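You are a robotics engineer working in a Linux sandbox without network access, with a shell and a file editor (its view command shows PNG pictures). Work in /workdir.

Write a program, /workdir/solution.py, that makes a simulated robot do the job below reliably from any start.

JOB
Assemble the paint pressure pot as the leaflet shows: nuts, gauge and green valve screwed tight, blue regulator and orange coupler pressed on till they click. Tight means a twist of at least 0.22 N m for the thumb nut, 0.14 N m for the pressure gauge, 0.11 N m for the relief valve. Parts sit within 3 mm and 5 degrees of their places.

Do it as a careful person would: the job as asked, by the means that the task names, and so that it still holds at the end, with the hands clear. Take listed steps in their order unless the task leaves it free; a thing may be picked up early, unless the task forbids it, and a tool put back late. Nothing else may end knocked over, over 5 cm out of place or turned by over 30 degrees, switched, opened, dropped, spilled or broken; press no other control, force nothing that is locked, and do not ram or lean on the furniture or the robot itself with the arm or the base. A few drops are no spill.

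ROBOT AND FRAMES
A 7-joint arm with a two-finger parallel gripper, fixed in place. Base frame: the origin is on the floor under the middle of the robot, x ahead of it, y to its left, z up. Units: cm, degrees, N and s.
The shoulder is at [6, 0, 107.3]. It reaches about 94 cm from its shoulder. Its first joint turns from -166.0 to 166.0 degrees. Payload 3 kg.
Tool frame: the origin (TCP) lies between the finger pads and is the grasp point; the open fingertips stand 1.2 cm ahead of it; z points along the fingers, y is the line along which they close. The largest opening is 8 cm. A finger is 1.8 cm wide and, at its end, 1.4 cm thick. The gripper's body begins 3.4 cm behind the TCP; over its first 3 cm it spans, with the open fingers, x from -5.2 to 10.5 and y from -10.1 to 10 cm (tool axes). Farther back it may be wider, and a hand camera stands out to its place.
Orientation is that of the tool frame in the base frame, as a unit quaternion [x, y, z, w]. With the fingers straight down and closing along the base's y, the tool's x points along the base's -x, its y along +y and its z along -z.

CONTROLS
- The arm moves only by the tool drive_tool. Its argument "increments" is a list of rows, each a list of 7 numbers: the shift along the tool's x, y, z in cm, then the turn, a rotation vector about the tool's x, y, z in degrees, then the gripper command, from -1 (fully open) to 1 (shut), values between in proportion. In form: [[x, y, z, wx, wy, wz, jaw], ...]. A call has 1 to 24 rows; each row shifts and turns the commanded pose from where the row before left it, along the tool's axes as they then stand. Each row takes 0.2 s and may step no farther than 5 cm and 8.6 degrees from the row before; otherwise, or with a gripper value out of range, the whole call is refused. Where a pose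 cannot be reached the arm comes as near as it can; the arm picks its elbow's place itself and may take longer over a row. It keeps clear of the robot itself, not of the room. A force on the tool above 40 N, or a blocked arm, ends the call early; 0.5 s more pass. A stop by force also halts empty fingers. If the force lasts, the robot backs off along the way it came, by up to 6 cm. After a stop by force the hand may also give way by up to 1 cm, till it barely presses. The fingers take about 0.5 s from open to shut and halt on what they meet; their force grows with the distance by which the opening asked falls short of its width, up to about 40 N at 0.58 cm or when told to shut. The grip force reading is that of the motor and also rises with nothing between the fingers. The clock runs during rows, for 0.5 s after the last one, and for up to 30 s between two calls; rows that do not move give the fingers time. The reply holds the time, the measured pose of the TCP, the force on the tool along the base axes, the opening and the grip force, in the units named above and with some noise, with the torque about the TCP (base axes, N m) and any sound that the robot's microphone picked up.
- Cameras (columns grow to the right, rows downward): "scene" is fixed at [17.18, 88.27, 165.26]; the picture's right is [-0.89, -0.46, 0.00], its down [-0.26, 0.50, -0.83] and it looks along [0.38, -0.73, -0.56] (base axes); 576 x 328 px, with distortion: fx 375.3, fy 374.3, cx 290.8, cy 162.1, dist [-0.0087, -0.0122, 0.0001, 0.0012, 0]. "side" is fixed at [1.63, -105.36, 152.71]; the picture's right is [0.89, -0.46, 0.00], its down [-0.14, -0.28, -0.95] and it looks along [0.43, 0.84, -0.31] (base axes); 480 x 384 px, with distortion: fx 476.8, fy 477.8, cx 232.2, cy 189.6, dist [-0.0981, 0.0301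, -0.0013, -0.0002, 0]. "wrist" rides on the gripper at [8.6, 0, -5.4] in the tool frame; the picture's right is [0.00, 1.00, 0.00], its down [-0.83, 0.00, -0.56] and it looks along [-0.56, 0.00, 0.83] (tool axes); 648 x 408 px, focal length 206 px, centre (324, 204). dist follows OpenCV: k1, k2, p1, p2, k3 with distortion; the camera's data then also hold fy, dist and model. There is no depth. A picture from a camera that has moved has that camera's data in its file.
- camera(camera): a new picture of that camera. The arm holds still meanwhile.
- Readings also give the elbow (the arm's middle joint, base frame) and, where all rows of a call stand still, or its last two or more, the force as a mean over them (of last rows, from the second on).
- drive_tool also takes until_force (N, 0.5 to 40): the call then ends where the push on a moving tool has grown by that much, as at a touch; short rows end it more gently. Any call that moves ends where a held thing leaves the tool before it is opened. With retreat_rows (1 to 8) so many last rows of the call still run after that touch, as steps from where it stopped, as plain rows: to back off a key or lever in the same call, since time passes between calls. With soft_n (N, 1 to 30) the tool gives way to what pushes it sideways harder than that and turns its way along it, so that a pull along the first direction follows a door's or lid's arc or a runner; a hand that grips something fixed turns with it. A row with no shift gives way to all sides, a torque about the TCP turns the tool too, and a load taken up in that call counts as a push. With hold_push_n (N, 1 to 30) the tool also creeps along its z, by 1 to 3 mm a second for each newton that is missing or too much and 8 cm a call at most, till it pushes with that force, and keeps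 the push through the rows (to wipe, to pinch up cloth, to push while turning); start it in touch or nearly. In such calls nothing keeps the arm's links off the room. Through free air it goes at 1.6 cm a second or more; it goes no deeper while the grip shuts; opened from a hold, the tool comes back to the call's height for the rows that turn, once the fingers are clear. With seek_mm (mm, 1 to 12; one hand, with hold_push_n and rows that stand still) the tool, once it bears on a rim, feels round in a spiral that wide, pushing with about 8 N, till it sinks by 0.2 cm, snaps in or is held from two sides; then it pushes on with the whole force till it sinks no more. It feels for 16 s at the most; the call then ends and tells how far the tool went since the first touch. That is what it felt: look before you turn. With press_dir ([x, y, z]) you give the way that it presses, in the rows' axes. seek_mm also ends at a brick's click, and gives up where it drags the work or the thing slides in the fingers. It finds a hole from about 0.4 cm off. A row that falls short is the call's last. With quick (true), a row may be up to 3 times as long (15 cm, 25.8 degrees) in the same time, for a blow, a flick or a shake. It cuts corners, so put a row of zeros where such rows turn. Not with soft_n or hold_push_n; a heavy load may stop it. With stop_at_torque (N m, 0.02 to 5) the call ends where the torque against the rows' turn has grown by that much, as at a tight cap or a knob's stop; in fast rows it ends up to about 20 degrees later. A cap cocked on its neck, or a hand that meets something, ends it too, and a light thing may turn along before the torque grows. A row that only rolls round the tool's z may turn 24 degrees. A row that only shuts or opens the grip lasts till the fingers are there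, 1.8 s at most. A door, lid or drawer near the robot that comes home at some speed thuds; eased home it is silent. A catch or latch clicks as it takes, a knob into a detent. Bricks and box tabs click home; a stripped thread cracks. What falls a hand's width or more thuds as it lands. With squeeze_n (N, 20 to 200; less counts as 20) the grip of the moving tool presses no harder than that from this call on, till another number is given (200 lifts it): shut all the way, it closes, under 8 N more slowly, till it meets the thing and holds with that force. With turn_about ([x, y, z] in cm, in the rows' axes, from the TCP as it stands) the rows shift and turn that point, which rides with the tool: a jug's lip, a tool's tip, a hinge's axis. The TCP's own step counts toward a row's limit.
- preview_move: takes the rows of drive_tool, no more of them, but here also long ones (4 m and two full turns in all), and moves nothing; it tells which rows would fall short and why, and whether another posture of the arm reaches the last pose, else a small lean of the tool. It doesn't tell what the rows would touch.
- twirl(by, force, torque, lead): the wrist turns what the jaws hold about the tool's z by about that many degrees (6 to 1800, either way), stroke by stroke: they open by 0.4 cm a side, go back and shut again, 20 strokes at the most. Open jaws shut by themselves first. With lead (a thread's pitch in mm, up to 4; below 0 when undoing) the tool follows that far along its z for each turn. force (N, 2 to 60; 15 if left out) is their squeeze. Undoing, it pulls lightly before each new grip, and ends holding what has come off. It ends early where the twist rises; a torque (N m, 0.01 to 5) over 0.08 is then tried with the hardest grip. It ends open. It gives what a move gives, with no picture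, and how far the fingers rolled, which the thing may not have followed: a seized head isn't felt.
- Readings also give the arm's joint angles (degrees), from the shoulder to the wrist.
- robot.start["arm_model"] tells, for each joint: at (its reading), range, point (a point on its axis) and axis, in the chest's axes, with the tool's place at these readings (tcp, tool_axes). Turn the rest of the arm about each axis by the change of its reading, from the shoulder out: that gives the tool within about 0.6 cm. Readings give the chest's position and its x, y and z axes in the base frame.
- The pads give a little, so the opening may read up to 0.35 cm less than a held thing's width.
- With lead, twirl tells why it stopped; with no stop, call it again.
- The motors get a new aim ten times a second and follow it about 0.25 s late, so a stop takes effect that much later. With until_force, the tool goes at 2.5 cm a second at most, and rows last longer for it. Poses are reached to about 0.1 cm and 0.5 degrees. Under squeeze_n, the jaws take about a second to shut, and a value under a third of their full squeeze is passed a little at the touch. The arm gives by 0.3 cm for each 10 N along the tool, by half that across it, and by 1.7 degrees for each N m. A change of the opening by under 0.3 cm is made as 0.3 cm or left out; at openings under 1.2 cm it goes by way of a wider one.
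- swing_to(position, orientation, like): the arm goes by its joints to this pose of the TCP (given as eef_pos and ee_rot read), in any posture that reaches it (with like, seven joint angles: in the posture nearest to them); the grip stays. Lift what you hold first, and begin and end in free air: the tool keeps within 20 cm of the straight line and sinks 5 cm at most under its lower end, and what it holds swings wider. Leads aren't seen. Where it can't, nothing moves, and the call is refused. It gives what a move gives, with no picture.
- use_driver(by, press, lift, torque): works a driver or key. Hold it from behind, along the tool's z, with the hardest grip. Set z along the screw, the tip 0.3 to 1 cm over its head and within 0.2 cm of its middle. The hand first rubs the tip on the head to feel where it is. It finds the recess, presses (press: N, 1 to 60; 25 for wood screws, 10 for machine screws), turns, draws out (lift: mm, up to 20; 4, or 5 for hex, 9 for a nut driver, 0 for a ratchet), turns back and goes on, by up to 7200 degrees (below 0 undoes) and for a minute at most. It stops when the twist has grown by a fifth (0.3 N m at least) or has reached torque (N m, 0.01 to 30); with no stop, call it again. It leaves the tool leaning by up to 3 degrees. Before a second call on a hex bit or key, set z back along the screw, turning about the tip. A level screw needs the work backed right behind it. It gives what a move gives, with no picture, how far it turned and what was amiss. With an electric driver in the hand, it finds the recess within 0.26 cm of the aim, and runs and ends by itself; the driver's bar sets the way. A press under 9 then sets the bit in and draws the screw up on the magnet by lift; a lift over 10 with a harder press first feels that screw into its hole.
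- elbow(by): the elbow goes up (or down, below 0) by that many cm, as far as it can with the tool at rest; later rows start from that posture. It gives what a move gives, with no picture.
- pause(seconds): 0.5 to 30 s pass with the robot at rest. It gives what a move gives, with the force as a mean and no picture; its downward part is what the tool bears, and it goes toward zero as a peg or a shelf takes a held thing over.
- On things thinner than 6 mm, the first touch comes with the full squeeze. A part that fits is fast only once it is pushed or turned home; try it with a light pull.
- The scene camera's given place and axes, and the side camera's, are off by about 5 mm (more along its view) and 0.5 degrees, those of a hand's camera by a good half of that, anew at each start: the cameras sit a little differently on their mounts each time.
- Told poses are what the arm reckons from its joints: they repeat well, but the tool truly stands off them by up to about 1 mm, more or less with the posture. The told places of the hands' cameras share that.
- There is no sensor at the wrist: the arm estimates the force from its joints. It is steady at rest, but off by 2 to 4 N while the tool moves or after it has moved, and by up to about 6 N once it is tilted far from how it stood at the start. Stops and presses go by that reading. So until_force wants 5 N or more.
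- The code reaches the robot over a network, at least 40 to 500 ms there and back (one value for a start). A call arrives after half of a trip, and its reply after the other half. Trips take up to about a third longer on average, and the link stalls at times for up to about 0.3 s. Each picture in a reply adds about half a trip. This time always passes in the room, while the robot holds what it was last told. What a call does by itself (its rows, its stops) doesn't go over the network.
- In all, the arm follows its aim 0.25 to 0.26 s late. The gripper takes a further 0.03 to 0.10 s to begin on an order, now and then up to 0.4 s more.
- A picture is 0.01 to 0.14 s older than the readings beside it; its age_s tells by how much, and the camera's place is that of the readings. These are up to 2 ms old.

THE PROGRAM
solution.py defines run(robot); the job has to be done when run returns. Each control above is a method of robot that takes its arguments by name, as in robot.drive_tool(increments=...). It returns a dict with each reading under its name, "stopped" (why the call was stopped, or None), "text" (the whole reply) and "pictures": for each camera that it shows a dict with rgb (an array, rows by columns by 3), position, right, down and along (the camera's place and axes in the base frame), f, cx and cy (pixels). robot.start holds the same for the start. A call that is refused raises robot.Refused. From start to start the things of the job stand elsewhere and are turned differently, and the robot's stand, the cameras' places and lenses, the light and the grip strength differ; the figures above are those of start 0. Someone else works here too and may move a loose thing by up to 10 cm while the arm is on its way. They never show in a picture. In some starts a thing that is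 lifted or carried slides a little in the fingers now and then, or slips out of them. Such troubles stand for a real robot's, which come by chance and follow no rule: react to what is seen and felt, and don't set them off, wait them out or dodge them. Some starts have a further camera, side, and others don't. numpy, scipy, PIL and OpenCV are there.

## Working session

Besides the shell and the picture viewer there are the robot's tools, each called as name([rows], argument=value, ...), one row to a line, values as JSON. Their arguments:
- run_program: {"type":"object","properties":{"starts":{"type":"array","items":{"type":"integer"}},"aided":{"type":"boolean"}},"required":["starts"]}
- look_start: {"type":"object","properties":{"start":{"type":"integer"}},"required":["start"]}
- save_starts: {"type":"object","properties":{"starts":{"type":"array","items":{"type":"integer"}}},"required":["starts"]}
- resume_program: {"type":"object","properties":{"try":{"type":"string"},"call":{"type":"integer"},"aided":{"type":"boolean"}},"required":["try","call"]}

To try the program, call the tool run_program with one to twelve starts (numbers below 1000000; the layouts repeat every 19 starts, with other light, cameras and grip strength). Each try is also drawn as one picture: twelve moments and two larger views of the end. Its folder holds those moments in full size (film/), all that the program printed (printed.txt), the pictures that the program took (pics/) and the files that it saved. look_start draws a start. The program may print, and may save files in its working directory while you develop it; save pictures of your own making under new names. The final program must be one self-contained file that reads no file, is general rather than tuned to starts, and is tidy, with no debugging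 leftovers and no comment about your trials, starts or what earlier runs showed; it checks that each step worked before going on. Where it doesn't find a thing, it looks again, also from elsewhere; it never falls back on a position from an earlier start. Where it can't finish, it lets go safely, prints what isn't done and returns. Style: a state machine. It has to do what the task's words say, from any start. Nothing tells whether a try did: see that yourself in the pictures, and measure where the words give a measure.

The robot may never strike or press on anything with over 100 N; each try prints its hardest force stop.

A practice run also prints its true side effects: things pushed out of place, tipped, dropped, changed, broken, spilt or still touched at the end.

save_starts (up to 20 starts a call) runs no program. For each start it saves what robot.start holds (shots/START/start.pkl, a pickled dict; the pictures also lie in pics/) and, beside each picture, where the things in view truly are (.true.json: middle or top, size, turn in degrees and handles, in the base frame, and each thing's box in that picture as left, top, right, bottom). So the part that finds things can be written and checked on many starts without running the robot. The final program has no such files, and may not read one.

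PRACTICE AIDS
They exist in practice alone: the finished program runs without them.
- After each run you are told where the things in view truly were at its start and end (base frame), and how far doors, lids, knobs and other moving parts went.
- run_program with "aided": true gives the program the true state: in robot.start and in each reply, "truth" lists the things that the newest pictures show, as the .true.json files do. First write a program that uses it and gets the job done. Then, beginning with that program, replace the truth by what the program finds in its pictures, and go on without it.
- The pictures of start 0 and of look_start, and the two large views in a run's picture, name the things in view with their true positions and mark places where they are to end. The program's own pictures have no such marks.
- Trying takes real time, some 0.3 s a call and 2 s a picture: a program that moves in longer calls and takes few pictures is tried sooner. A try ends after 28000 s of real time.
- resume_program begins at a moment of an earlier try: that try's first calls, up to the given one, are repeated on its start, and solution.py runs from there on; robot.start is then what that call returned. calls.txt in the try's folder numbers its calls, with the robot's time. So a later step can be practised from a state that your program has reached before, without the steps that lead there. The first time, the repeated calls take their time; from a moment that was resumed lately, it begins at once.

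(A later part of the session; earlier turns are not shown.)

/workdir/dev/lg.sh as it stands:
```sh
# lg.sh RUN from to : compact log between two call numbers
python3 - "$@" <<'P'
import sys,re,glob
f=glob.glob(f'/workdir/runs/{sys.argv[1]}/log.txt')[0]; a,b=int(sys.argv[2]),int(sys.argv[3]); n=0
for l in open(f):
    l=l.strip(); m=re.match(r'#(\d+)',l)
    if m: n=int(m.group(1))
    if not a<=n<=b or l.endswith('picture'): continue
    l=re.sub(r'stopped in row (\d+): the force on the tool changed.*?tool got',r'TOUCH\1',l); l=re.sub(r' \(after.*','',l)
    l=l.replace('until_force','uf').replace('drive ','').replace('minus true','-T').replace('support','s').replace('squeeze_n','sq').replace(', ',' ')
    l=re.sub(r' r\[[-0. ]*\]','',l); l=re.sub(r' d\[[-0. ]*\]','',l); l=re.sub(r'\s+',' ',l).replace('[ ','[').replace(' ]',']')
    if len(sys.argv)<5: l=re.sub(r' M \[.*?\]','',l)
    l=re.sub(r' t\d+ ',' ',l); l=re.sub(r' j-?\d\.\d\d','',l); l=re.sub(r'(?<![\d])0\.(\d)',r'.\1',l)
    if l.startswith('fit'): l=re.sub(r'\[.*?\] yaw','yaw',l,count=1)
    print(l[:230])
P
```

```bash
cd /workdir && bash dev/lg.sh 026_start154 255 318 m | grep -A12 "== tighten" | cut -c1-220; grep -h twirl runs/026_start*/log.txt | cut -c1-260 | head -50
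```

```text
== tighten thumb nut 3 screwed tight
#307 n1 sq=200 -> [56.41 -.46 111.31] F [2.0 1.0 .8] M [-.11 .23 .09] gap 4.54 J7 104.6
#308 n6 r[0. 0. -144.] -> [56.41 -.39 111.29] F [2.2 .6 .1] M [-.09 .24 .06] gap 4.54 J7 -38.4
#309 n1 d[.05 -.07 .09] -> [56.43 -.56 111.21] F [.9 1.5 2.9] M [-.15 .21 .13] gap 4.54 J7 -38.7
#310 twirl n1 by=240 force=15 torque=.38 lead=1.25 -> [56.27 -.46 111.19] F [.2 -.9 .7] M [.19 -.01 .03] gap 4.64 J7 -103.5 the twist at the wrist rose to the torque asked for
== release thumb nut 3 screwed tight
#311 n1 sq=200 -> [56.27 -.46 111.2] F [.2 -.9 .7] M [.19 -.01 .02] gap 4.64 J7 -103.5
#312 n9 d[.01 .01 -4.5] uf=13 -> [56.29 -.46 115.73] F [.8 1.6 -.2] M [-.12 .04 -.09] gap 4.64 J7 -103.4
== verify thumb nut 3 screwed tight
fit CLOSED_LID yaw -.1 tilt .0 moved [-.14 -.2 .02] s .88 count 172
fit NUT yaw 4.4 tilt .0 moved [-.01 .02 .01] s .34 count 64
fit NUT yaw 18.5 tilt .0 moved [.04 .02 .01] s .55 count 67
fit NUT yaw -1.6 tilt .0 moved [0. -.23 -.05] s .19 count 69
       #197 t391 twirl n1 d[0 0 0] r[0 0 0] j0.00 by=240 force=15 torque=0.38 lead=1.25 -> [47.46, 42.67, 111.32] F [-1.3, 2.2, 0.5] M [-0.32, -0.14, 0.01] gap 4.62 J7 -18.9 the twist at the wrist rose to the torque asked for
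       #258 t528 twirl n1 d[0 0 0] r[0 0 0] j0.00 by=240 force=15 torque=0.38 lead=1.25 -> [34.17, 39.1, 111.33] F [-2.5, 1.8, 1.4] M [-0.25, -0.23, -0.13] gap 4.66 J7 8.1 the twist at the wrist rose to the torque asked for
       #317 t659 twirl n1 d[0 0 0] r[0 0 0] j0.00 by=240 force=15 torque=0.38 lead=1.25 -> [43.6, 29.02, 111.32] F [-1.3, 0.3, 1.0] M [-0.04, -0.21, 0.05] gap 4.66 J7 13.3 the twist at the wrist rose to the torque asked for
       #360 t759 twirl n1 d[0 0 0] r[0 0 0] j0.00 by=240 force=15 torque=0.23 lead=1.0 -> [38.39, 33.55, 113.81] F [-1.6, 1.0, -0.4] M [-0.07, -0.19, 0.04] gap 3.77 J7 -25.5 the twist at the wrist rose to the torque asked for
       #402 t874 twirl n1 d[0 0 0] r[0 0 0] j0.00 by=240 force=15 torque=0.28 lead=1.0 -> [40.58, 41.45, 114.32] F [-1.6, -1.3, 2.2] M [0.07, -0.14, -0.07] gap 5.98 J7 -74.6 the twist at the wrist rose to the torque asked for
       #183 t357 twirl n1 d[0 0 0] r[0 0 0] j0.00 by=240 force=15 torque=0.38 lead=1.25 -> [36.86, 45.99, 111.25] F [0.8, -0.8, 0.3] M [0.08, 0.01, -0.05] gap 4.68 J7 -123.3 the twist at the wrist rose to the torque asked for
       #244 t479 twirl n1 d[0 0 0] r[0 0 0] j0.00 by=240 force=15 torque=0.38 lead=1.25 -> [23.39, 42.5, 111.24] F [-0.3, 0.0, -0.5] M [0.05, -0.07, 0.04] gap 4.71 J7 -75.7 the twist at the wrist rose to the torque asked for
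       #304 t602 twirl n1 d[0 0 0] r[0 0 0] j0.00 by=240 force=15 torque=0.38 lead=1.25 -> [33.09, 32.5, 111.15] F [-1.1, -1.1, -0.1] M [0.15, -0.37, -0.02] gap 4.89 J7 -36.3 the twist at the wrist rose to the torque asked for
       #346 t694 twirl n1 d[0 0 0] r[0 0 0] j0.00 by=240 force=15 torque=0.23 lead=1.0 -> [27.81, 36.89, 113.73] F [0.6, -0.6, 1.1] M [0.12, -0.05, -0.03] gap 3.96 J7 -14.6 the twist at the wrist rose to the torque asked for
       #389 t784 twirl n1 d[0 0 0] r[0 0 0] j0.00 by=240 force=15 torque=0.28 lead=1.0 -> [29.82, 44.79, 114.18] F [-0.5, -0.1, -0.3] M [0.05, -0.22, 0.02] gap 6.06 J7 40.7 the twist at the wrist rose to the torque asked for
       #263 t584 twirl n1 d[0 0 0] r[0 0 0] j0.00 by=240 force=15 torque=0.38 lead=1.25 -> [63.71, 16.35, 111.34] F [-2.1, -0.4, 0.1] M [0.15, -0.24, -0.26] gap 4.7 J7 -16.2 the twist at the wrist rose to the torque asked for
       #322 t744 twirl n1 d[0 0 0] r[0 0 0] j0.00 by=240 force=15 torque=0.38 lead=1.25 -> [51.62, 23.63, 111.36] F [-1.0, 0.9, 1.5] M [-0.06, -0.22, -0.14] gap 4.7 J7 90.2 the twist at the wrist rose to the torque asked for
       #383 t906 twirl n1 d[0 0 0] r[0 0 0] j0.00 by=240 force=15 torque=0.38 lead=1.25 -> [50.07, 9.94, 111.34] F [-1.7, 1.5, 2.0] M [-0.27, -0.01, -0.17] gap 4.7 J7 -24.2 the twist at the wrist rose to the torque asked for
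       #529 t1226 twirl n1 d[0 0 0] r[0 0 0] j0.00 by=240 force=15 torque=0.23 lead=1.0 -> [50.3, 16.93, 113.82] F [0.6, 0.4, -1.4] M [-0.12, 0.06, -0.28] gap 3.78 J7 -39.2 the twist at the wrist rose to the torque asked for
       #570 t1333 twirl n1 d[0 0 0] r[0 0 0] j0.00 by=240 force=15 torque=0.28 lead=1.0 -> [57.71, 20.36, 114.27] F [-2.0, 0.0, 1.0] M [-0.02, -0.3, -0.13] gap 6.01 J7 -58.9 the twist at the wrist rose to the torque asked for
       #193 t352 twirl n1 d[0 0 0] r[0 0 0] j0.00 by=240 force=15 torque=0.38 lead=1.25 -> [68.53, 11.44, 111.35] F [-1.0, 0.0, -1.8] M [0.03, 0.15, 0.08] gap 4.7 J7 -8.9 the twist at the wrist rose to the torque asked for
       #252 t488 twirl n1 d[0 0 0] r[0 0 0] j0.00 by=240 force=15 torque=0.38 lead=1.25 -> [56.42, 18.65, 111.21] F [-1.3, -0.8, -1.0] M [-0.08, 0.13, -0.1] gap 4.65 J7 10.5 the twist at the wrist rose to the torque asked for
       #313 t621 twirl n1 d[0 0 0] r[0 0 0] j0.00 by=240 force=15 torque=0.38 lead=1.25 -> [56.38, 4.29, 111.29] F [-0.8, -1.2, -0.9] M [0.03, -0.12, -0.18] gap 4.65 J7 105.5 
       #315 t643 twirl n1 d[0 0 0] r[0 0 0] j0.00 by=240 force=15 torque=0.38 lead=1.25 -> [56.43, 4.38, 111.22] F [-1.5, 0.7, -0.9] M [-0.13, 0.08, -0.11] gap 4.85 J7 -58.6 the twist at the wrist rose to the torque asked for
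       #362 t741 twirl n1 d[0 0 0] r[0 0 0] j0.00 by=240 force=15 torque=0.23 lead=1.0 -> [55.79, 11.25, 113.73] F [-0.7, -2.0, -1.0] M [0.18, 0.27, -0.21] gap 3.75 J7 -32.1 the twist at the wrist rose to the torque asked for
       #403 t841 twirl n1 d[0 0 0] r[0 0 0] j0.00 by=240 force=15 torque=0.28 lead=1.0 -> [62.81, 15.4, 114.27] F [-0.7, -1.9, -1.2] M [0.06, 0.04, -0.18] gap 6.0 J7 -56.0 the twist at the wrist rose to the torque asked for
       #192 t398 twirl n1 d[0 0 0] r[0 0 0] j0.00 by=240 force=15 torque=0.38 lead=1.25 -> [68.73, 6.44, 111.27] F [-1.0, 1.0, -0.3] M [-0.1, -0.1, 0.03] gap 4.68 J7 9.7 the twist at the wrist rose to the torque asked for
       #251 t532 twirl n1 d[0 0 0] r[0 0 0] j0.00 by=240 force=15 torque=0.38 lead=1.25 -> [56.12, 13.55, 111.2] F [-1.0, 1.5, 1.5] M [-0.2, -0.05, 0.04] gap 4.64 J7 -21.0 the twist at the wrist rose to the torque asked for
       #310 t680 twirl n1 d[0 0 0] r[0 0 0] j0.00 by=240 force=15 torque=0.38 lead=1.25 -> [56.27, -0.46, 111.19] F [0.2, -0.9, 0.7] M [0.19, -0.01, 0.03] gap 4.64 J7 -103.5 the twist at the wrist rose to the torque asked for
       #350 t773 twirl n1 d[0 0 0] r[0 0 0] j0.00 by=240 force=15 torque=0.23 lead=1.0 -> [55.6, 6.55, 113.69] F [0.9, -0.4, 1.2] M [-0.05, 0.13, 0.23] gap 3.78 J7 -42.9 the twist at the wrist rose to the torque asked for
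       #390 t869 twirl n1 d[0 0 0] r[0 0 0] j0.00 by=240 force=15 torque=0.28 lead=1.0 -> [62.63, 10.62, 114.28] F [0.2, 1.1, 1.5] M [-0.23, 0.09, -0.03] gap 6.01 J7 67.2 the twist at the wrist rose to the torque asked for
       #187 t383 twirl n1 d[0 0 0] r[0 0 0] j0.00 by=240 force=15 torque=0.38 lead=1.25 -> [68.62, 11.53, 111.15] F [0.7, -1.2, -0.7] M [0.18, -0.06, 0.14] gap 4.7 J7 21.3 the twist at the wrist rose to the torque asked for
       #249 t535 twirl n1 d[0 0 0] r[0 0 0] j0.00 by=240 force=15 torque=0.38 lead=1.25 -> [56.25, 18.56, 111.11] F [0.9, -2.2, -1.1] M [0.21, -0.08, 0.08] gap 4.7 J7 -22.6 the twist at the wrist rose to the torque asked for
       #310 t680 twirl n1 d[0 0 0] r[0 0 0] j0.00 by=240 force=15 torque=0.38 lead=1.25 -> [56.98, 4.17, 110.97] F [0.4, -2.0, -1.2] M [0.12, -0.01, 0.04] gap 4.7 J7 11.2 the twist at the wrist rose to the torque asked for
       #351 t776 twirl n1 d[0 0 0] r[0 0 0] j0.00 by=240 force=15 torque=0.23 lead=1.0 -> [55.76, 11.35, 113.59] F [-0.2, -1.1, -0.7] M [0.14, -0.17, 0.09] gap 3.77 J7 -28.7 the twist at the wrist rose to the torque asked for
       #391 t877 twirl n1 d[0 0 0] r[0 0 0] j0.00 by=240 force=15 torque=0.28 lead=1.0 -> [62.55, 15.76, 114.08] F [0.0, -1.2, -1.0] M [0.14, -0.18, 0.19] gap 6.03 J7 -67.8 the twist at the wrist rose to the torque asked for
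```

```bash
cd /workdir && bash dev/lg.sh 026_start131 495 535 m | grep -v "^fit" | cut -c1-200; grep -n "twirl" runs/026_start131/calls.txt | head; grep -rh "fingers rolled" runs/*/printed.txt runs/*/*.txt | head -20
```

```text
#495 n1 sq=30 -> [56.59 -8.14 101.42] F [.0 .8 1.1] M [-.13 .01 -.2] gap 2.44 J7 43.5
#496 n8 d[.01 -.03 -4.] uf=13 -> [56.61 -8.2 105.43] F [-1.6 .4 .6] M [-.11 -.1 -.27] gap 2.42 J7 42.4
== carry green relief valve screwed tight
#497 n24 d[-.96 14.36 -12.08] r[0. -0. -151.] -> [51.8 10.85 117.51] F [-.9 -.7 .3] M [.06 -.18 -.21] gap 2.42 J7 -89.5
#498 n9 d[-5.88 -1.37 1.51] r[0. 0. -48.] -> [50.26 16.88 116.1] F [-2.2 2.7 2.0] M [-.29 -.18 -.16] gap 2.42 J7 -128.7
held True change [.05 -.04 .07] [.61 .37 0.] [50.33 16.91 112.33] yaw -155.3 tilt 1.0 | -T [0. .02 -.03] yaw .0 true tilt 1
== insert green relief valve screwed tight
#500 n2 d[-0. -.02 .55] r[-0. -1. -0.] uf=7 -> [50.33 16.85 115.46] F [-2.9 3.7 1.3] M [-.25 -.35 -.12] gap 2.42 J7 -129.6
#501 n1 d[-.05 -.04 .16] uf=7 -> [50.34 16.98 115.35] F [-2.6 3.0 .2] M [-.16 -.42 -.14] gap 2.42 J7 -129.1
#502 n1 d[.01 .07 .3] uf=7 -> [50.33 16.85 114.99] F [-1.8 1.3 .6] M [-.06 -.14 -.09] gap 2.42 J7 -129.6
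#503 n1 d[-.05 -.04 .19] uf=7 -> [50.24 17.0 114.87] F [-1.5 1.5 1.1] M [.03 -.2 -.08] gap 2.42 J7 -129.4
#504 n10 d[.01 .01 .92] uf=5 -> [50.25 16.97 114.61] F [-1.3 1.4 1.8] M [-.13 -.17 -.09] gap 2.42 J7 -129.4 TOUCH7
#505 n4 hold_push_n=4 seek_mm=3 -> [50.36 16.88 114.15] F [-2.3 2.2 .8] M [-.35 -.3 -.15] gap 2.33 J7 -129.2 stopped in row 4: it sank and bears again or is held from two sides; the commanded pose is 
#506 n4 d[0. 0. .37] uf=5 -> [50.36 16.88 114.15] F [-2.4 2.4 1.2] M [-.36 -.31 -.15] gap 2.33 J7 -129.2 TOUCH4
== start_thread green relief valve screwed tight
#507 n24 d[-.04 .13 .13] r[2. 1. 184.] stop_at_torque=.4 -> [50.26 16.96 114.09] F [.7 2.3 .1] M [-.08 .13 -.09] gap 2.33 J7 48.1
#508 n6 d[-.01 .03 .01] r[0. 0. 48.] stop_at_torque=.4 -> [50.31 16.98 114.08] F [.2 .7 .0] M [-.07 .01 -.24] gap 2.33 J7 92.5
#509 n6 d[-.01 -0. -.6] uf=7 -> [50.31 16.98 114.08] F [-.5 .7 -1.1] M [-.08 .01 -.24] gap 2.33 J7 92.4 TOUCH5
#510 n1 -> [50.31 16.98 114.08] F [.4 .8 -.2] M [-.1 .07 -.23] gap 2.33 J7 92.8
== screw green relief valve screwed tight
#511 n1 sq=200 -> [50.3 16.98 114.08] F [1.0 .7 .0] M [-.06 .18 -.17] gap 3.84 J7 92.7
#512 n12 r[0. 0. -270.] -> [50.3 16.94 114.05] F [-.8 .6 .7] M [-.07 -.16 -.01] gap 3.84 J7 -165.3
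#513 n1 d[0. -0. .05] r[1. 0. 0.] -> [50.27 16.99 114.05] F [-1.3 .4 1.4] M [-.07 -.2 -.01] gap 3.84 J7 -165.2
#514 n1 sq=20 -> [50.28 16.92 114.05] F [-2.3 -2.2 1.3] M [-.08 -.14 -.01] gap 2.35 J7 -165.2
#515 n12 r[0. 0. 272.] stop_at_torque=.35 -> [50.29 16.91 113.97] F [-2.6 -6.5 .6] M [.18 -.11 -.11] gap 2.35 J7 95.4
#516 n1 sq=200 -> [50.32 17.02 113.99] F [-2.3 -1.2 .5] M [.09 -.32 -.21] gap 3.86 J7 95.1
#517 n12 r[0. 0. -270.] -> [50.3 17.06 114.03] F [-1.2 2.1 1.4] M [-.32 -.03 -.14] gap 3.86 J7 -162.9
#518 n1 d[-0. .12 .11] -> [50.29 16.94 113.96] F [-1.3 2.4 1.2] M [-.31 -.12 -.11] gap 3.86 J7 -162.7
#519 n1 sq=20 -> [50.3 16.93 113.95] F [-1.3 2.2 1.2] M [-.31 -.12 -.11] gap 2.35 J7 -162.8
#520 n12 r[0. 0. 270.] stop_at_torque=.35 -> [50.3 16.92 113.85] F [1.1 .0 .8] M [-.1 .0 -.17] gap 2.35 J7 94.6
#521 n1 sq=200 -> [50.3 16.93 113.89] F [1.0 .1 .5] M [-.09 .01 -.22] gap 3.86 J7 94.6
#522 n12 r[0. 0. -270.] -> [50.27 16.89 113.9] F [-.8 -.4 1.7] M [-.02 .02 -.06] gap 3.86 J7 -164.4
#523 n1 d[.03 -.05 .05] -> [50.35 16.94 113.87] F [-1.1 .3 1.9] M [-.15 -.09 -.13] gap 3.86 J7 -163.7
#524 n1 sq=20 -> [50.35 16.92 113.87] F [-1.0 .3 1.9] M [-.16 -.07 -.15] gap 2.35 J7 -163.8
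#525 n9 r[0. 0. 210.] stop_at_torque=.35 -> [50.27 16.95 113.8] F [-4.1 1.0 2.2] M [-.12 -.06 -.09] gap 2.35 J7 39.5
== tighten green relief valve screwed tight
#526 n1 sq=200 -> [50.27 16.95 113.81] F [-.5 1.3 2.1] M [-.1 .0 -.08] gap 3.86 J7 39.9
#527 n6 r[0. 0. -135.] -> [50.3 16.95 113.81] F [-1.8 .8 1.1] M [-.07 -.26 -.25] gap 3.86 J7 -90.5
#528 n1 d[.01 0. .01] -> [50.35 16.93 113.82] F [-1.8 .7 .8] M [-.12 -.24 -.23] gap 3.86 J7 -90.0
#529 twirl n1 by=240 force=15 torque=.23 lead=1.0 -> [50.3 16.93 113.82] F [.6 .4 -1.4] M [-.12 .06 -.28] gap 3.78 J7 -39.2 the twist at the wrist rose to the torque asked for
== release green relief valve screwed tight
#530 n1 sq=200 -> [50.3 16.93 113.82] F [.6 .4 -1.4] M [-.13 .06 -.28] gap 3.78 J7 -39.2
#531 n9 d[-.01 -0. -4.5] uf=13 -> [50.26 16.92 118.34] F [-1.4 .1 -.8] M [-.02 -.08 -.28] gap 3.78 J7 -39.2
== verify green relief valve screwed tight
seated True seat | -T [.03 .05 -.12] yaw .0 true tilt 0
Done: green relief valve screwed tight.
== choose pressure gauge screwed tight
== approach pressure gauge screwed tight
#533 n15 d[24.06 -20.82 7.5] r[-0. 0. 24.] -> [47.0 -14.94 110.81] F [-2.6 1.6 -.7] M [-.26 -.19 -.27] gap 5.38 J7 -50.8
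part True [47.07 -14.94 97.58] yaw .2 tilt .0 | -T [.07 .06 -.01] yaw .0 true tilt 0
GRIP detours 0 opening 5.3 slant 0 way [0. 0. 1.]
== grasp pressure gauge screwed tight
#535 n3 d[-.05 -.01 5.06] -> [47.03 -14.95 105.73] F [-1.4 .5 -1.6] M [-.11 -.27 -.15] gap 5.38 J7 -50.7
263:263 584.3 s twirl
322:322 744.2 s twirl
383:383 906.4 s twirl
529:529 1225.6 s twirl
570:570 1333.0 s twirl
    [ 56.28  18.43 111.79] [ 1.7  0.7 -0.9] [0.06, 0.31, -0.04] 4.7 0.0 242.5 None ['mean force: [1.65, 0.75, -0.9]', 'fingers rolled: 360.0', 'strokes: 3']
    [ 56.31  18.43 111.64] [0.4 0.5 0. ] [0.16, 0.12, -0.05] 4.62 0.1 271.6 None ['mean force: [0.21, 0.83, -0.01]', 'fingers rolled: 360.0', 'strokes: 3']
    [ 56.25  18.49 111.5 ] [ 1.4 -1.7  0.2] [0.31, 0.16, -0.13] 4.62 0.1 300.4 None ['mean force: [0.92, -1.65, 0.13]', 'fingers rolled: 360.0', 'strokes: 3']
    [ 56.08  18.49 111.4 ] [1.2 0.  1.6] [0.17, 0.09, -0.08] 4.74 0.1 329.2 None ['mean force: [1.09, -0.06, 1.45]', 'fingers rolled: 360.0', 'strokes: 3']
    [ 56.06  18.55 111.29] [1.4 0.2 0. ] [0.2, 0.21, -0.05] 4.74 0.1 358.4 None ['mean force: [1.3, 0.09, -0.08]', 'fingers rolled: 360.0', 'strokes: 3']
    [ 56.08  18.63 111.18] [ 0.3 -0.7 -0.8] [0.25, 0.03, 0.0] 4.74 0.0 387.2 None ['mean force: [-0.04, -0.52, -0.41]', 'fingers rolled: 360.0', 'strokes: 3']
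    [ 56.08  18.55 111.21] [0.2 0.8 0. ] [0.13, 0.39, -0.02] 4.74 0.0 399.7 the twist at the wrist rose to the torque asked for ['mean force: [0.11, 0.76, -0.04]', 'fingers rolled: 2.0', 'strokes: 2']
fingers rolled: 2.0
    [ 56.09  18.54 111.25] [1.9 0.9 0.3] [-0.09, 0.32, 0.0] 4.7 0.1 413.5 the twist at the wrist rose to the torque asked for ['mean force: [2.07, 0.88, 0.35]', 'fingers rolled: 2.0', 'strokes: 2']
    [ 56.14  18.52 111.27] [0.5 0.2 1. ] [0.07, 0.12, 0.0] 4.7 0.1 427.0 the twist at the wrist rose to the torque asked for ['mean force: [0.54, 0.34, 0.99]', 'fingers rolled: 1.0', 'strokes: 2']
    [ 56.17  18.46 111.27] [1.2 0.  1.5] [0.04, 0.25, 0.04] 4.62 0.1 440.8 the twist at the wrist rose to the torque asked for ['mean force: [1.34, 0.09, 1.51]', 'fingers rolled: 1.0', 'strokes: 2']
    [ 56.28  18.33 111.27] [ 1.2 -0.4 -0.8] [0.18, 0.31, 0.08] 4.62 0.0 458.7 None ['mean force: [1.11, -0.31, -0.82]', 'fingers rolled: 90.0', 'strokes: 2']
    [ 56.71  17.79 111.33] [1.3 0.  0.8] [0.08, 0.31, 0.01] 4.88 0.0 487.3 the twist at the wrist rose to the torque asked for ['mean force: [1.89, 0.0, 0.78]', 'fingers rolled: 81.0', 'strokes: 2']
    [ 57.17  16.75 111.09] [0.2 0.7 1.2] [0.02, 0.16, -0.09] 0.0 22.5 505.9 the grip shut on nothing ['mean force: [0.21, 0.78, 1.22]', 'fingers rolled: 10.0', 'strokes: 1']
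    [ 57.17  16.75 111.09] [0.1 0.8 1.3] [-0.01, 0.15, -0.07] 0.0 0.1 511.6 the jaws are shut, and hold nothing ['mean force: [0.2, 0.84, 1.28]', 'fingers rolled: 0.0', 'strokes: 0']
    [ 56.3   18.42 111.66] [0.6 0.9 0.3] [0.15, 0.2, 0.08] 4.62 0.0 271.6 None ['mean force: [0.63, 0.88, 0.42]', 'fingers rolled: 180.0', 'strokes: 3']
    [ 56.    11.93 114.05] [0.7 0.8 1.2] [0.14, 0.17, -0.11] 3.81 0.1 380.1 None ['mean force: [0.76, 0.96, 1.16]', 'fingers rolled: 120.0', 'strokes: 3']
    [ 56.    11.97 113.95] [ 0.9 -0.4  0.7] [0.12, 0.34, 0.03] 3.81 0.0 397.3 None ['mean force: [0.41, -0.53, 0.7]', 'fingers rolled: 120.0', 'strokes: 3']
    [ 56.04  12.02 113.95] [-0.5 -1.3 -1.2] [0.12, -0.02, -0.11] 3.92 0.0 422.8 the twist at the wrist rose to the torque asked for ['mean force: [-0.42, -1.32, -1.26]', 'fingers rolled: 101.0', 'strokes: 4']
    [ 55.86  11.97 113.95] [ 1.2 -0.5  0. ] [0.18, 0.29, -0.01] 3.85 0.1 440.9 None ['mean force: [1.19, -0.43, -0.13]', 'fingers rolled: 120.0', 'strokes: 3']
```

```bash
cd /workdir && cat src/30_vision.py
```

```text
# ---------------------------------------------------------------- the hand's own shape

def lattice(xs, ys, zs):
    return [(x, y, z) for x in xs for y in ys for z in zs]


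def finger_points(gap, side):
    """Points on one finger in the tool frame, from its tip to the gripper's body."""
    points = []
    for z, inner, outer, half in ((1.2, 0, 1.4, 0.9), (0.3, 0, 1.4, 0.9), (-0.7, 0, 1.5, 0.9),
                                  (-2.0, 0.4, 1.9, 1.1), (-3.4, 0.8, 2.3, 1.3)):
        points += lattice(np.linspace(-half, half, 4), side * (gap / 2 + np.linspace(inner, outer, 3)), [z])
    return np.array(points)


HAND_COLOUR = np.array([182.0, 182.0, 187.0])
HAND_BODY = np.array(
    lattice((-2, 0, 2), np.linspace(-10.1, 10.1, 13), (-3.4, -6.5)) + lattice((-2, 2), (-10.1, 10.1), (-9,))
    + lattice((-5.2, -3.5), (-1.5, 0, 1.5), (-4.5, -8)) + lattice((4, 6), (-1.5, 1.5), (-7,))
    + lattice((7.5, 9.3, 11.1), (-1.8, 0, 1.8), (-4.4, -8))
    + [polar(5.5, angle, z) for angle in range(0, 360, 30) for z in (-11, -16, -22)])


# ---------------------------------------------------------------- pictures

def ramp(value, low, high):
    return np.clip((value - low) / (high - low), 0, 1)


def likeness(rgb, colour):
    """How much each pixel looks like one of the named colours, from 0 to 1."""
    hue, sat, value = cv2.split(cv2.cvtColor(np.maximum(rgb, 1), cv2.COLOR_RGB2HSV))

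    def near(centre, inner, outer):
        return ramp(np.abs(wrapped(hue - centre)), outer, inner)

    if colour == RED:
        return ramp(sat, 0.38, 0.52) * near(5, 9, 14)
    if colour == ORANGE:
        return ramp(sat, 0.45, 0.6) * near(23, 6, 10)
    if colour == BRASS:
        return ramp(sat + 0.02 * np.clip(hue - 32, 0, 18), 0.45, 0.62) * near(42, 14, 20)
    if colour == GREEN:
        return ramp(sat, 0.18, 0.35) * near(125, 30, 55)
    if colour == BLUE:
        return ramp(sat, 0.25, 0.42) * near(221, 15, 30)
    if colour == BLACK:
        return ramp(value, 95, 55) * ramp(sat * value, 28, 14)
    if colour == STEEL:
        return ramp(sat, 0.33, 0.15) * ramp(value, 55, 90)
    if colour == WHITE:
        return 0.5 * ramp(sat, 0.33, 0.15) * ramp(value, 40, 70) + 0.5 * ramp(rgb[..., 2], 90, 200)
    if colour == SHADE:
        return -1.6 * np.log(rgb[..., 2].clip(5) / 255)
    return np.zeros_like(value)


class Camera:
    """What is learnt about the wrist camera: its seat on the hand and its colour cast."""

    def __init__(self):
        self.pairs = []                 # poses of tool and camera that were told together
        self.offset = np.zeros(3)       # by which the camera's told places differ from the arm's, in the base frame
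        self.mount = np.eye(4)          # told pose in the tool frame
        self.correction = np.eye(4)     # true pose, from the told one
        self.gains = np.ones(3, np.float32)

    def learn(self, tool, told):
        self.pairs.append((tool, told))
        slopes = np.vstack([np.hstack([np.eye(3), tool[:3, :3]]) for tool, _ in self.pairs])
        gaps = np.concatenate([told[:3, 3] - tool[:3, 3] for tool, told in self.pairs])
        solution = np.linalg.solve(slopes.T @ slopes + np.diag([0.05, 0.05, 1, 0, 0, 0]), slopes.T @ gaps)
        turns = Rotation.from_matrix([tool[:3, :3].T @ told[:3, :3] for tool, told in self.pairs])
        self.offset, self.mount = solution[:3], pose(solution[3:], turns.mean().as_matrix())

    def balance(self, seen, true):
        """Correct later pictures so that a colour that was seen comes out as it truly is."""
        gains = self.gains * true / np.maximum(seen, 1)
        level = gains.mean()
        self.gains = (np.clip(gains / level, 0.7, 1.4) * np.clip(level, 0.7, 1.4)).astype(np.float32)


Edges = namedtuple('Edges', 'points normals pixels weights solids')


class Sight:
    """One picture of the wrist camera."""

    def __init__(self, camera, picture, tool, gap):
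        axes = np.array([picture['right'], picture['down'], picture['along']], float).T
        self.told = pose(picture['position'], Rotation.from_matrix(axes).as_matrix())
        camera.learn(tool, self.told)
        self.camera, self.gap = camera, gap
        self.tool = shifted(self.told, -camera.offset) @ inverse(camera.mount)
        self.focal = picture['f']
        self.middle = np.array([picture['cx'], picture['cy']]) - 0.5
        self.rgb = cv2.GaussianBlur(np.asarray(picture['rgb'], np.float32) * camera.gains, (0, 0), 0.7)
        self.size = np.array(self.rgb.shape[1::-1])
        self.fingers = np.zeros(self.rgb.shape[:2], np.uint8)
        for side in (-1, 1):
            corners = self.project(carried(self.tool, finger_points(gap, side)))
            cv2.fillConvexPoly(self.fingers, cv2.convexHull(corners.round().astype(np.int32)), 1)
        self.fingers = cv2.dilate(self.fingers, np.ones((9, 9), np.uint8))
        self.last_row = self.project(carried(self.tool, [(2, 0, -3.4)]))[0, 1] - 12

    @property
    def frame(self):
        return shifted(self.told, -self.camera.offset) @ self.camera.correction

    @property
    def ahead(self):
        """The x and y of a place a little way in front of the camera."""
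        return (self.frame[:3, 3] + polar(8, bearing(self.frame[:3, 2])))[:2]

    def project(self, points):
        local = carried(inverse(self.frame), points)
        return local[..., :2] / np.maximum(local[..., 2:], 1e-3) * self.focal + self.middle

    def rays(self, pixels):
        local = np.column_stack([(pixels - self.middle) / self.focal, np.ones(len(pixels))])
        return local / np.linalg.norm(local, axis=1)[:, None] @ self.frame[:3, :3].T

    def sample(self, pixels):
        pixels = pixels.astype(np.float32)
        return cv2.remap(self.rgb, pixels[..., 0], pixels[..., 1], cv2.INTER_CUBIC, borderMode=cv2.BORDER_REPLICATE)

    def hand_colour(self):
        return np.median(self.rgb[-6:, self.size[0] // 3:2 * self.size[0] // 3].reshape(-1, 3), 0)

    def flange_colours(self, pot):
        points = carried(pot, [polar(radius, angle) for radius in (6.3, 7, 9) for angle in range(5, 360, 10)])
        return self.sample(self.project(points)[None])[0][self.shows(points)]

    def shows(self, points):
        """Which points are inside the picture and not behind the hand."""
        pixels = self.project(points)
        inside = ((pixels > 3) & (pixels < self.size - 4)).all(-1) & (pixels[..., 1] < self.last_row)
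        index = np.clip(pixels, 0, self.size - 1).astype(int)
        local = carried(inverse(self.tool), points)
        in_front = (np.abs(local[..., 1]) < self.gap / 2 + 0.15) | (local[..., 0] > 1.4)
        return inside & (in_front | (self.fingers[index[..., 1], index[..., 0]] == 0))

    def sees(self, points, bodies):
        """Which points are in plain view."""
        depth = self.scan(bodies, self.project(points))[0]
        return self.shows(points) & (depth > self.range(points) - 0.5)

    def range(self, points):
        return np.linalg.norm(points - self.frame[:3, 3], axis=-1)

    def plan(self, centre, half, step):
        """The picture laid on a level plane round a point: colours, what is seen, and the grid's points."""
        ticks = np.arange(-half, half + step / 2, step)
        grid = np.stack(np.broadcast_arrays(centre[0] + ticks[:, None], centre[1] + ticks, centre[2]), -1)
        return self.sample(self.project(grid)), self.shows(grid), grid

    def scan(self, bodies, pixels):
        """Depth and colour of the nearest of the modelled bodies at each pixel."""
        eye, rays = self.frame[:3, 3], self.rays(pixels)
        depth, colour = np.full(len(rays), np.inf), np.full(len(rays), UNKNOWN)
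        for shape, frame in bodies:
            offset = carried(frame, shape.middle) - eye
            near = np.flatnonzero(offset @ offset - (rays @ offset) ** 2 < shape.size ** 2)
            if len(near):
                far, index = shape.cast(carried(inverse(frame), eye), rays[near] @ frame[:3, :3])
                colour[near] = np.where(far < depth[near], shape.colour[index], colour[near])
                depth[near] = np.minimum(far, depth[near])
        return depth, colour

    def outline(self, shape, frame, others):
        """Where the shape should show a change of colour: points, image normals and the colours on both sides."""
        eye = self.frame[:3, 3]
        local, tangents, solids = shape.contour(carried(inverse(frame), eye), 3 * self.range(frame[:3, 3]) / self.focal)
        keep = self.shows(carried(frame, local))
        local, tangents, solids = local[keep], tangents[keep], solids[keep]
        points, own = carried(frame, local), shape.colour[solids]
        pixels = self.project(points)
        normals = (self.project(carried(frame, local + 0.01 * tangents)) - pixels) @ [[0, -1], [1, 0]]
        normals /= np.linalg.norm(normals, axis=1)[:, None] + 1e-12
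        bodies = [(shape, frame), *others]
        (depth_a, side_a), (depth_b, side_b) = (self.scan(bodies, pixels + way * 0.4 * normals) for way in (-1, 1))
        lead = self.range(points)
        own_depth = np.where(side_a == own, depth_a, depth_b)
        keep = (((side_a == own) != (side_b == own)) & (np.minimum(depth_a, depth_b) > lead - 0.7)
                & (own_depth < lead + 0.7))
        normals[side_b == own] *= -1
        return points[keep], normals[keep], own[keep], np.where(side_a == own, side_b, side_a)[keep], solids[keep]

    def edges(self, shape, frame, others, span):
        """Search up to span pixels to both sides of the outline for the change of colour it calls for."""
        points, normals, own, other, solids = self.outline(shape, frame, others)
        pixels, weights = self.project(points), np.zeros(len(points))
        offsets = np.arange(-span - 2, span + 2.1, 0.5)
        for inner, outer in set(zip(own, other)):
            rows = np.flatnonzero((own == inner) & (other == outer))
            profile = self.sample(pixels[rows, None] + offsets[:, None] * normals[rows, None])
            match = -likeness(profile, SHADE) if outer == SHADE else likeness(profile, inner)
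            slope = np.linalg.norm(profile[:, 4:-2] - profile[:, 2:-4], axis=2)
            step = np.clip(match[:, :-6] - match[:, 6:], 0, 1) if inner != MIRROR else 0.25 + 0 * slope
            merit = step * slope * (1 - 0.5 * (offsets[3:-3] / (span + 1)) ** 2)
            line, peak = np.arange(len(rows)), merit[:, 1:-1].argmax(1) + 1
            before, top, after = (slope[line, peak + k] for k in (-1, 0, 1))
            nudge = np.clip(0.25 * (after - before) / np.maximum(2 * top - before - after, 1e-3), -0.5, 0.5)
            pixels[rows] += (offsets[peak + 3] + nudge)[:, None] * normals[rows]
            weights[rows] = ramp(step[line, peak], 0.12, 0.4) * (top > 3)
        return Edges(points, normals, pixels, weights, solids)


Fit = namedtuple('Fit', 'frame support count')


def fit(sights, shape, frame, leeway, others=(), spans=(8, 4, 2), about=None, camera_leeway=(0,) * 6):
    """Move a shape till its outline lies on the edges in the sights.

    leeway tells how far it may be off: along and round the axes of the pose `about`. The support
    is the share of the visible outline that has an edge on it, count the length of that outline.
    """
    about = pose(carried(frame, shape.middle)) if about is None else about
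    camera, leeway = sights[0].camera, np.array([*leeway, *camera_leeway], float)
    start, start_correction, change = frame, camera.correction, np.zeros(12)
    support = count = 0
    for span in spans:
        found = [(sight, sight.edges(shape, frame, others, span)) for sight in sights]
        found = [(sight, edges, carried(inverse(frame), edges.points)) for sight, edges in found]
        weights = np.concatenate([edges.weights for _, edges, _ in found])
        telling = np.concatenate([shape.colour[edges.solids] != MIRROR for _, edges, _ in found])
        count = int(telling.sum())
        if weights[telling].sum() < 5:
            return Fit(frame, 0.0, count)
        for _ in range(4):
            errors, slopes = (np.concatenate(part) for part in zip(*(
                edge_errors(sight, edges, carried(frame, local), about) for sight, edges, local in found)))
            trust = weights / (1 + (errors / (0.3 * span)) ** 2) ** 2 * min(1, 25 * len(sights) / count) / 0.3 ** 2
            slopes = slopes * leeway
            change -= np.linalg.solve(slopes.T @ (trust[:, None] * slopes) + np.eye(12), slopes.T @ (trust * errors) + change)
            moves = change * leeway
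            frame = about @ pose(moves[:3], rotation(moves[3:6])) @ inverse(about) @ start
            camera.correction = start_correction @ pose(moves[6:9], rotation(moves[9:]))
        slack = max(1.3, shape.slack * sights[0].focal / sights[0].range(carried(frame, shape.middle)))
        support = float(np.mean(((weights > 0.2) & (np.abs(errors) < slack))[telling]))
    return Fit(frame, support, count)


def edge_errors(sight, edges, points, about):
    """Distances in pixels from the outline to its edges, and how moves of body and camera change them."""
    eye = sight.frame
    local = carried(inverse(eye), points)
    errors = ((sight.project(points) - edges.pixels) * edges.normals).sum(1)
    pull = np.column_stack([edges.normals, -(edges.normals * local[:, :2]).sum(1) / local[:, 2]])
    pull *= sight.focal / local[:, 2:]
    along = pull @ eye[:3, :3].T @ about[:3, :3]
    lever = carried(inverse(about), points)
    return errors, np.hstack([along, np.radians(np.cross(lever, along)), -pull, -np.radians(np.cross(local, pull))])


def best_of(fits):
    return max(fits, key=lambda found: found.support, default=Fit(None, 0.0, 0))


def peaks(score, grid, least, spacing, count):
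    places = []
    while len(places) < count and score.max() > least:
        places.append(grid[np.unravel_index(score.argmax(), score.shape)])
        score[np.linalg.norm(grid - places[-1], axis=2) < spacing] = 0
    return places


def spots(sight, centre, half, colour, radii, count):
    """The places on a level plane round the centre where a ring of this colour stands out most."""
    inner, outer = radii
    step = max(outer / 9, 0.2)
    colours, seen, grid = sight.plan(centre, half, step)
    seen = seen.astype(np.float32)
    match = likeness(colours, colour).astype(np.float32) * seen
    reach = int(1.5 * outer / step)
    radius = np.hypot(*np.mgrid[-reach:reach + 1, -reach:reach + 1]) * step

    def mean(low, high):
        kernel = ((radius >= low) & (radius <= high)).astype(np.float32)
        total, share = (cv2.filter2D(image, -1, kernel / kernel.sum(), borderType=cv2.BORDER_CONSTANT)
                        for image in (match, seen))
        return total / np.maximum(share, 0.6)

    score = mean(inner, outer) - mean(1.12 * outer, 1.5 * outer) - (0.5 * mean(0, 0.8 * inner) if inner else 0)
    return peaks(score, grid, 0.2, 1.5 * outer, count)


def towards_red(sights, centre):
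    """The pose at the centre whose x axis points away from the red mark on the circle of studs."""
    angles = np.arange(0, 360, 2)
    points = centre + [[polar(STUD_CIRCLE + shift, angle) for angle in angles] for shift in (-0.3, 0, 0.3, 0.6)]
    redness = sum((likeness(sight.sample(sight.project(points)), RED) * sight.shows(points)).sum(0) for sight in sights)
    redness = sum(np.roll(redness, shift) * (4 - abs(shift)) for shift in range(-3, 4))
    return pose(centre, spin(angles[redness.argmax()] - PIN))


def rings(sight, centre, half, radii, count):
    """The places on a level plane round the centre where circular edges of these radii stand out most."""
    step = 0.35
    colours, seen, grid = sight.plan(centre, half, step)
    across, down = (cv2.Sobel(cv2.GaussianBlur(colours, (0, 0), 1.0), -1, *order) / 8 for order in ((1, 0), (0, 1)))
    grain = ((across + 1j * down) ** 2).sum(2)      # the edge's direction, doubled so that its sign drops out
    grain *= seen / (np.abs(grain) + 12)
    reach = int(max(radii) / step) + 3
    rows, columns = np.mgrid[-reach:reach + 1, -reach:reach + 1] * step
    band = sum(np.abs(np.hypot(rows, columns) - radius) < 0.5 for radius in radii)
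    kernel = band * np.exp(2j * np.arctan2(rows, columns)) / band.sum()
    score = sum(cv2.filter2D(part(grain).astype(np.float32), -1, part(kernel), borderType=cv2.BORDER_CONSTANT)
                for part in (np.real, np.imag))
    return peaks(score, grid, 0.12, 4.0, count)


def coverage(sights, shape, points):
    """For each row of points, the share that looks like any of the shape's colours."""
    colours = {STEEL if colour == MIRROR else colour for colour in shape.colour} - {SHADE}
    hits = shown = 0
    for sight in sights:
        rgb, seen = sight.sample(sight.project(points)), sight.shows(points)
        hits = hits + (np.max([likeness(rgb, colour) for colour in colours], 0) * seen).sum(1)
        shown = shown + seen.sum(1)
    return hits / np.maximum(shown, points.shape[1])


def attitudes(sights, kind, level, mark, eye, place):
    """The poses worth trying for a part that has fallen on a level, its mark in line with the eye and the place."""
    skin, core = kind.shape.skin() - mark, kind.shape.core()

    def resting(axes):
        height = level - (skin @ axes[2]).min()
        return pose(eye + (place - eye) * (height - eye[2]) / (place[2] - eye[2]), axes) @ pose(-mark)

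    def lying(heading):
        return resting(spin(bearing(heading)) @ rotation((0, kind.lying, 0)) @ spin(kind.period / 2))

    def covered(frames):
        return coverage(sights, kind.shape, np.array([carried(frame, core) for frame in frames]))

    headings = np.array([polar(1, heading) for heading in range(0, 360, 2)])
    score = covered(map(lying, headings))
    frames = [lying(heading) for heading in peaks(score[None], headings[None], 0.8 * score.max(), 0.45, 12)]
    frames += kind.turnings(resting(np.eye(3))) + kind.turnings(resting(DOWN)) * int(kind.flat_topped)
    return [frame for frame, share in zip(frames, covered(frames)) if share > 0.5]


def search_pot(sight, shape, heights, others=()):
    """The best fit of the open or closed pot's top, at any of the heights."""
    fits, centre = [], sight.frame[:3, 3] + polar(15, bearing(sight.frame[:3, 2]))
    radii = [radius for radius in (shape.radius[0], shape.bore[0]) if radius]
    for height in heights:
        for place in rings(sight, (*centre[:2], height), 45, radii, 3):
            found = fit([sight], shape, pose(place), (2, 2, 2, 0, 0, 0), others, spans=(10, 5))
            if found.support > 0.3:
                frame = shifted(towards_red([sight], found.frame[:3, 3] + 0.8 * UP), -0.8 * UP)
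                fits.append(fit([sight], shape, frame, (1, 1, 1, 0, 0, 8), others, spans=(6, 3, 2)))
    return best_of(found for found in fits if found.count > 50)
```

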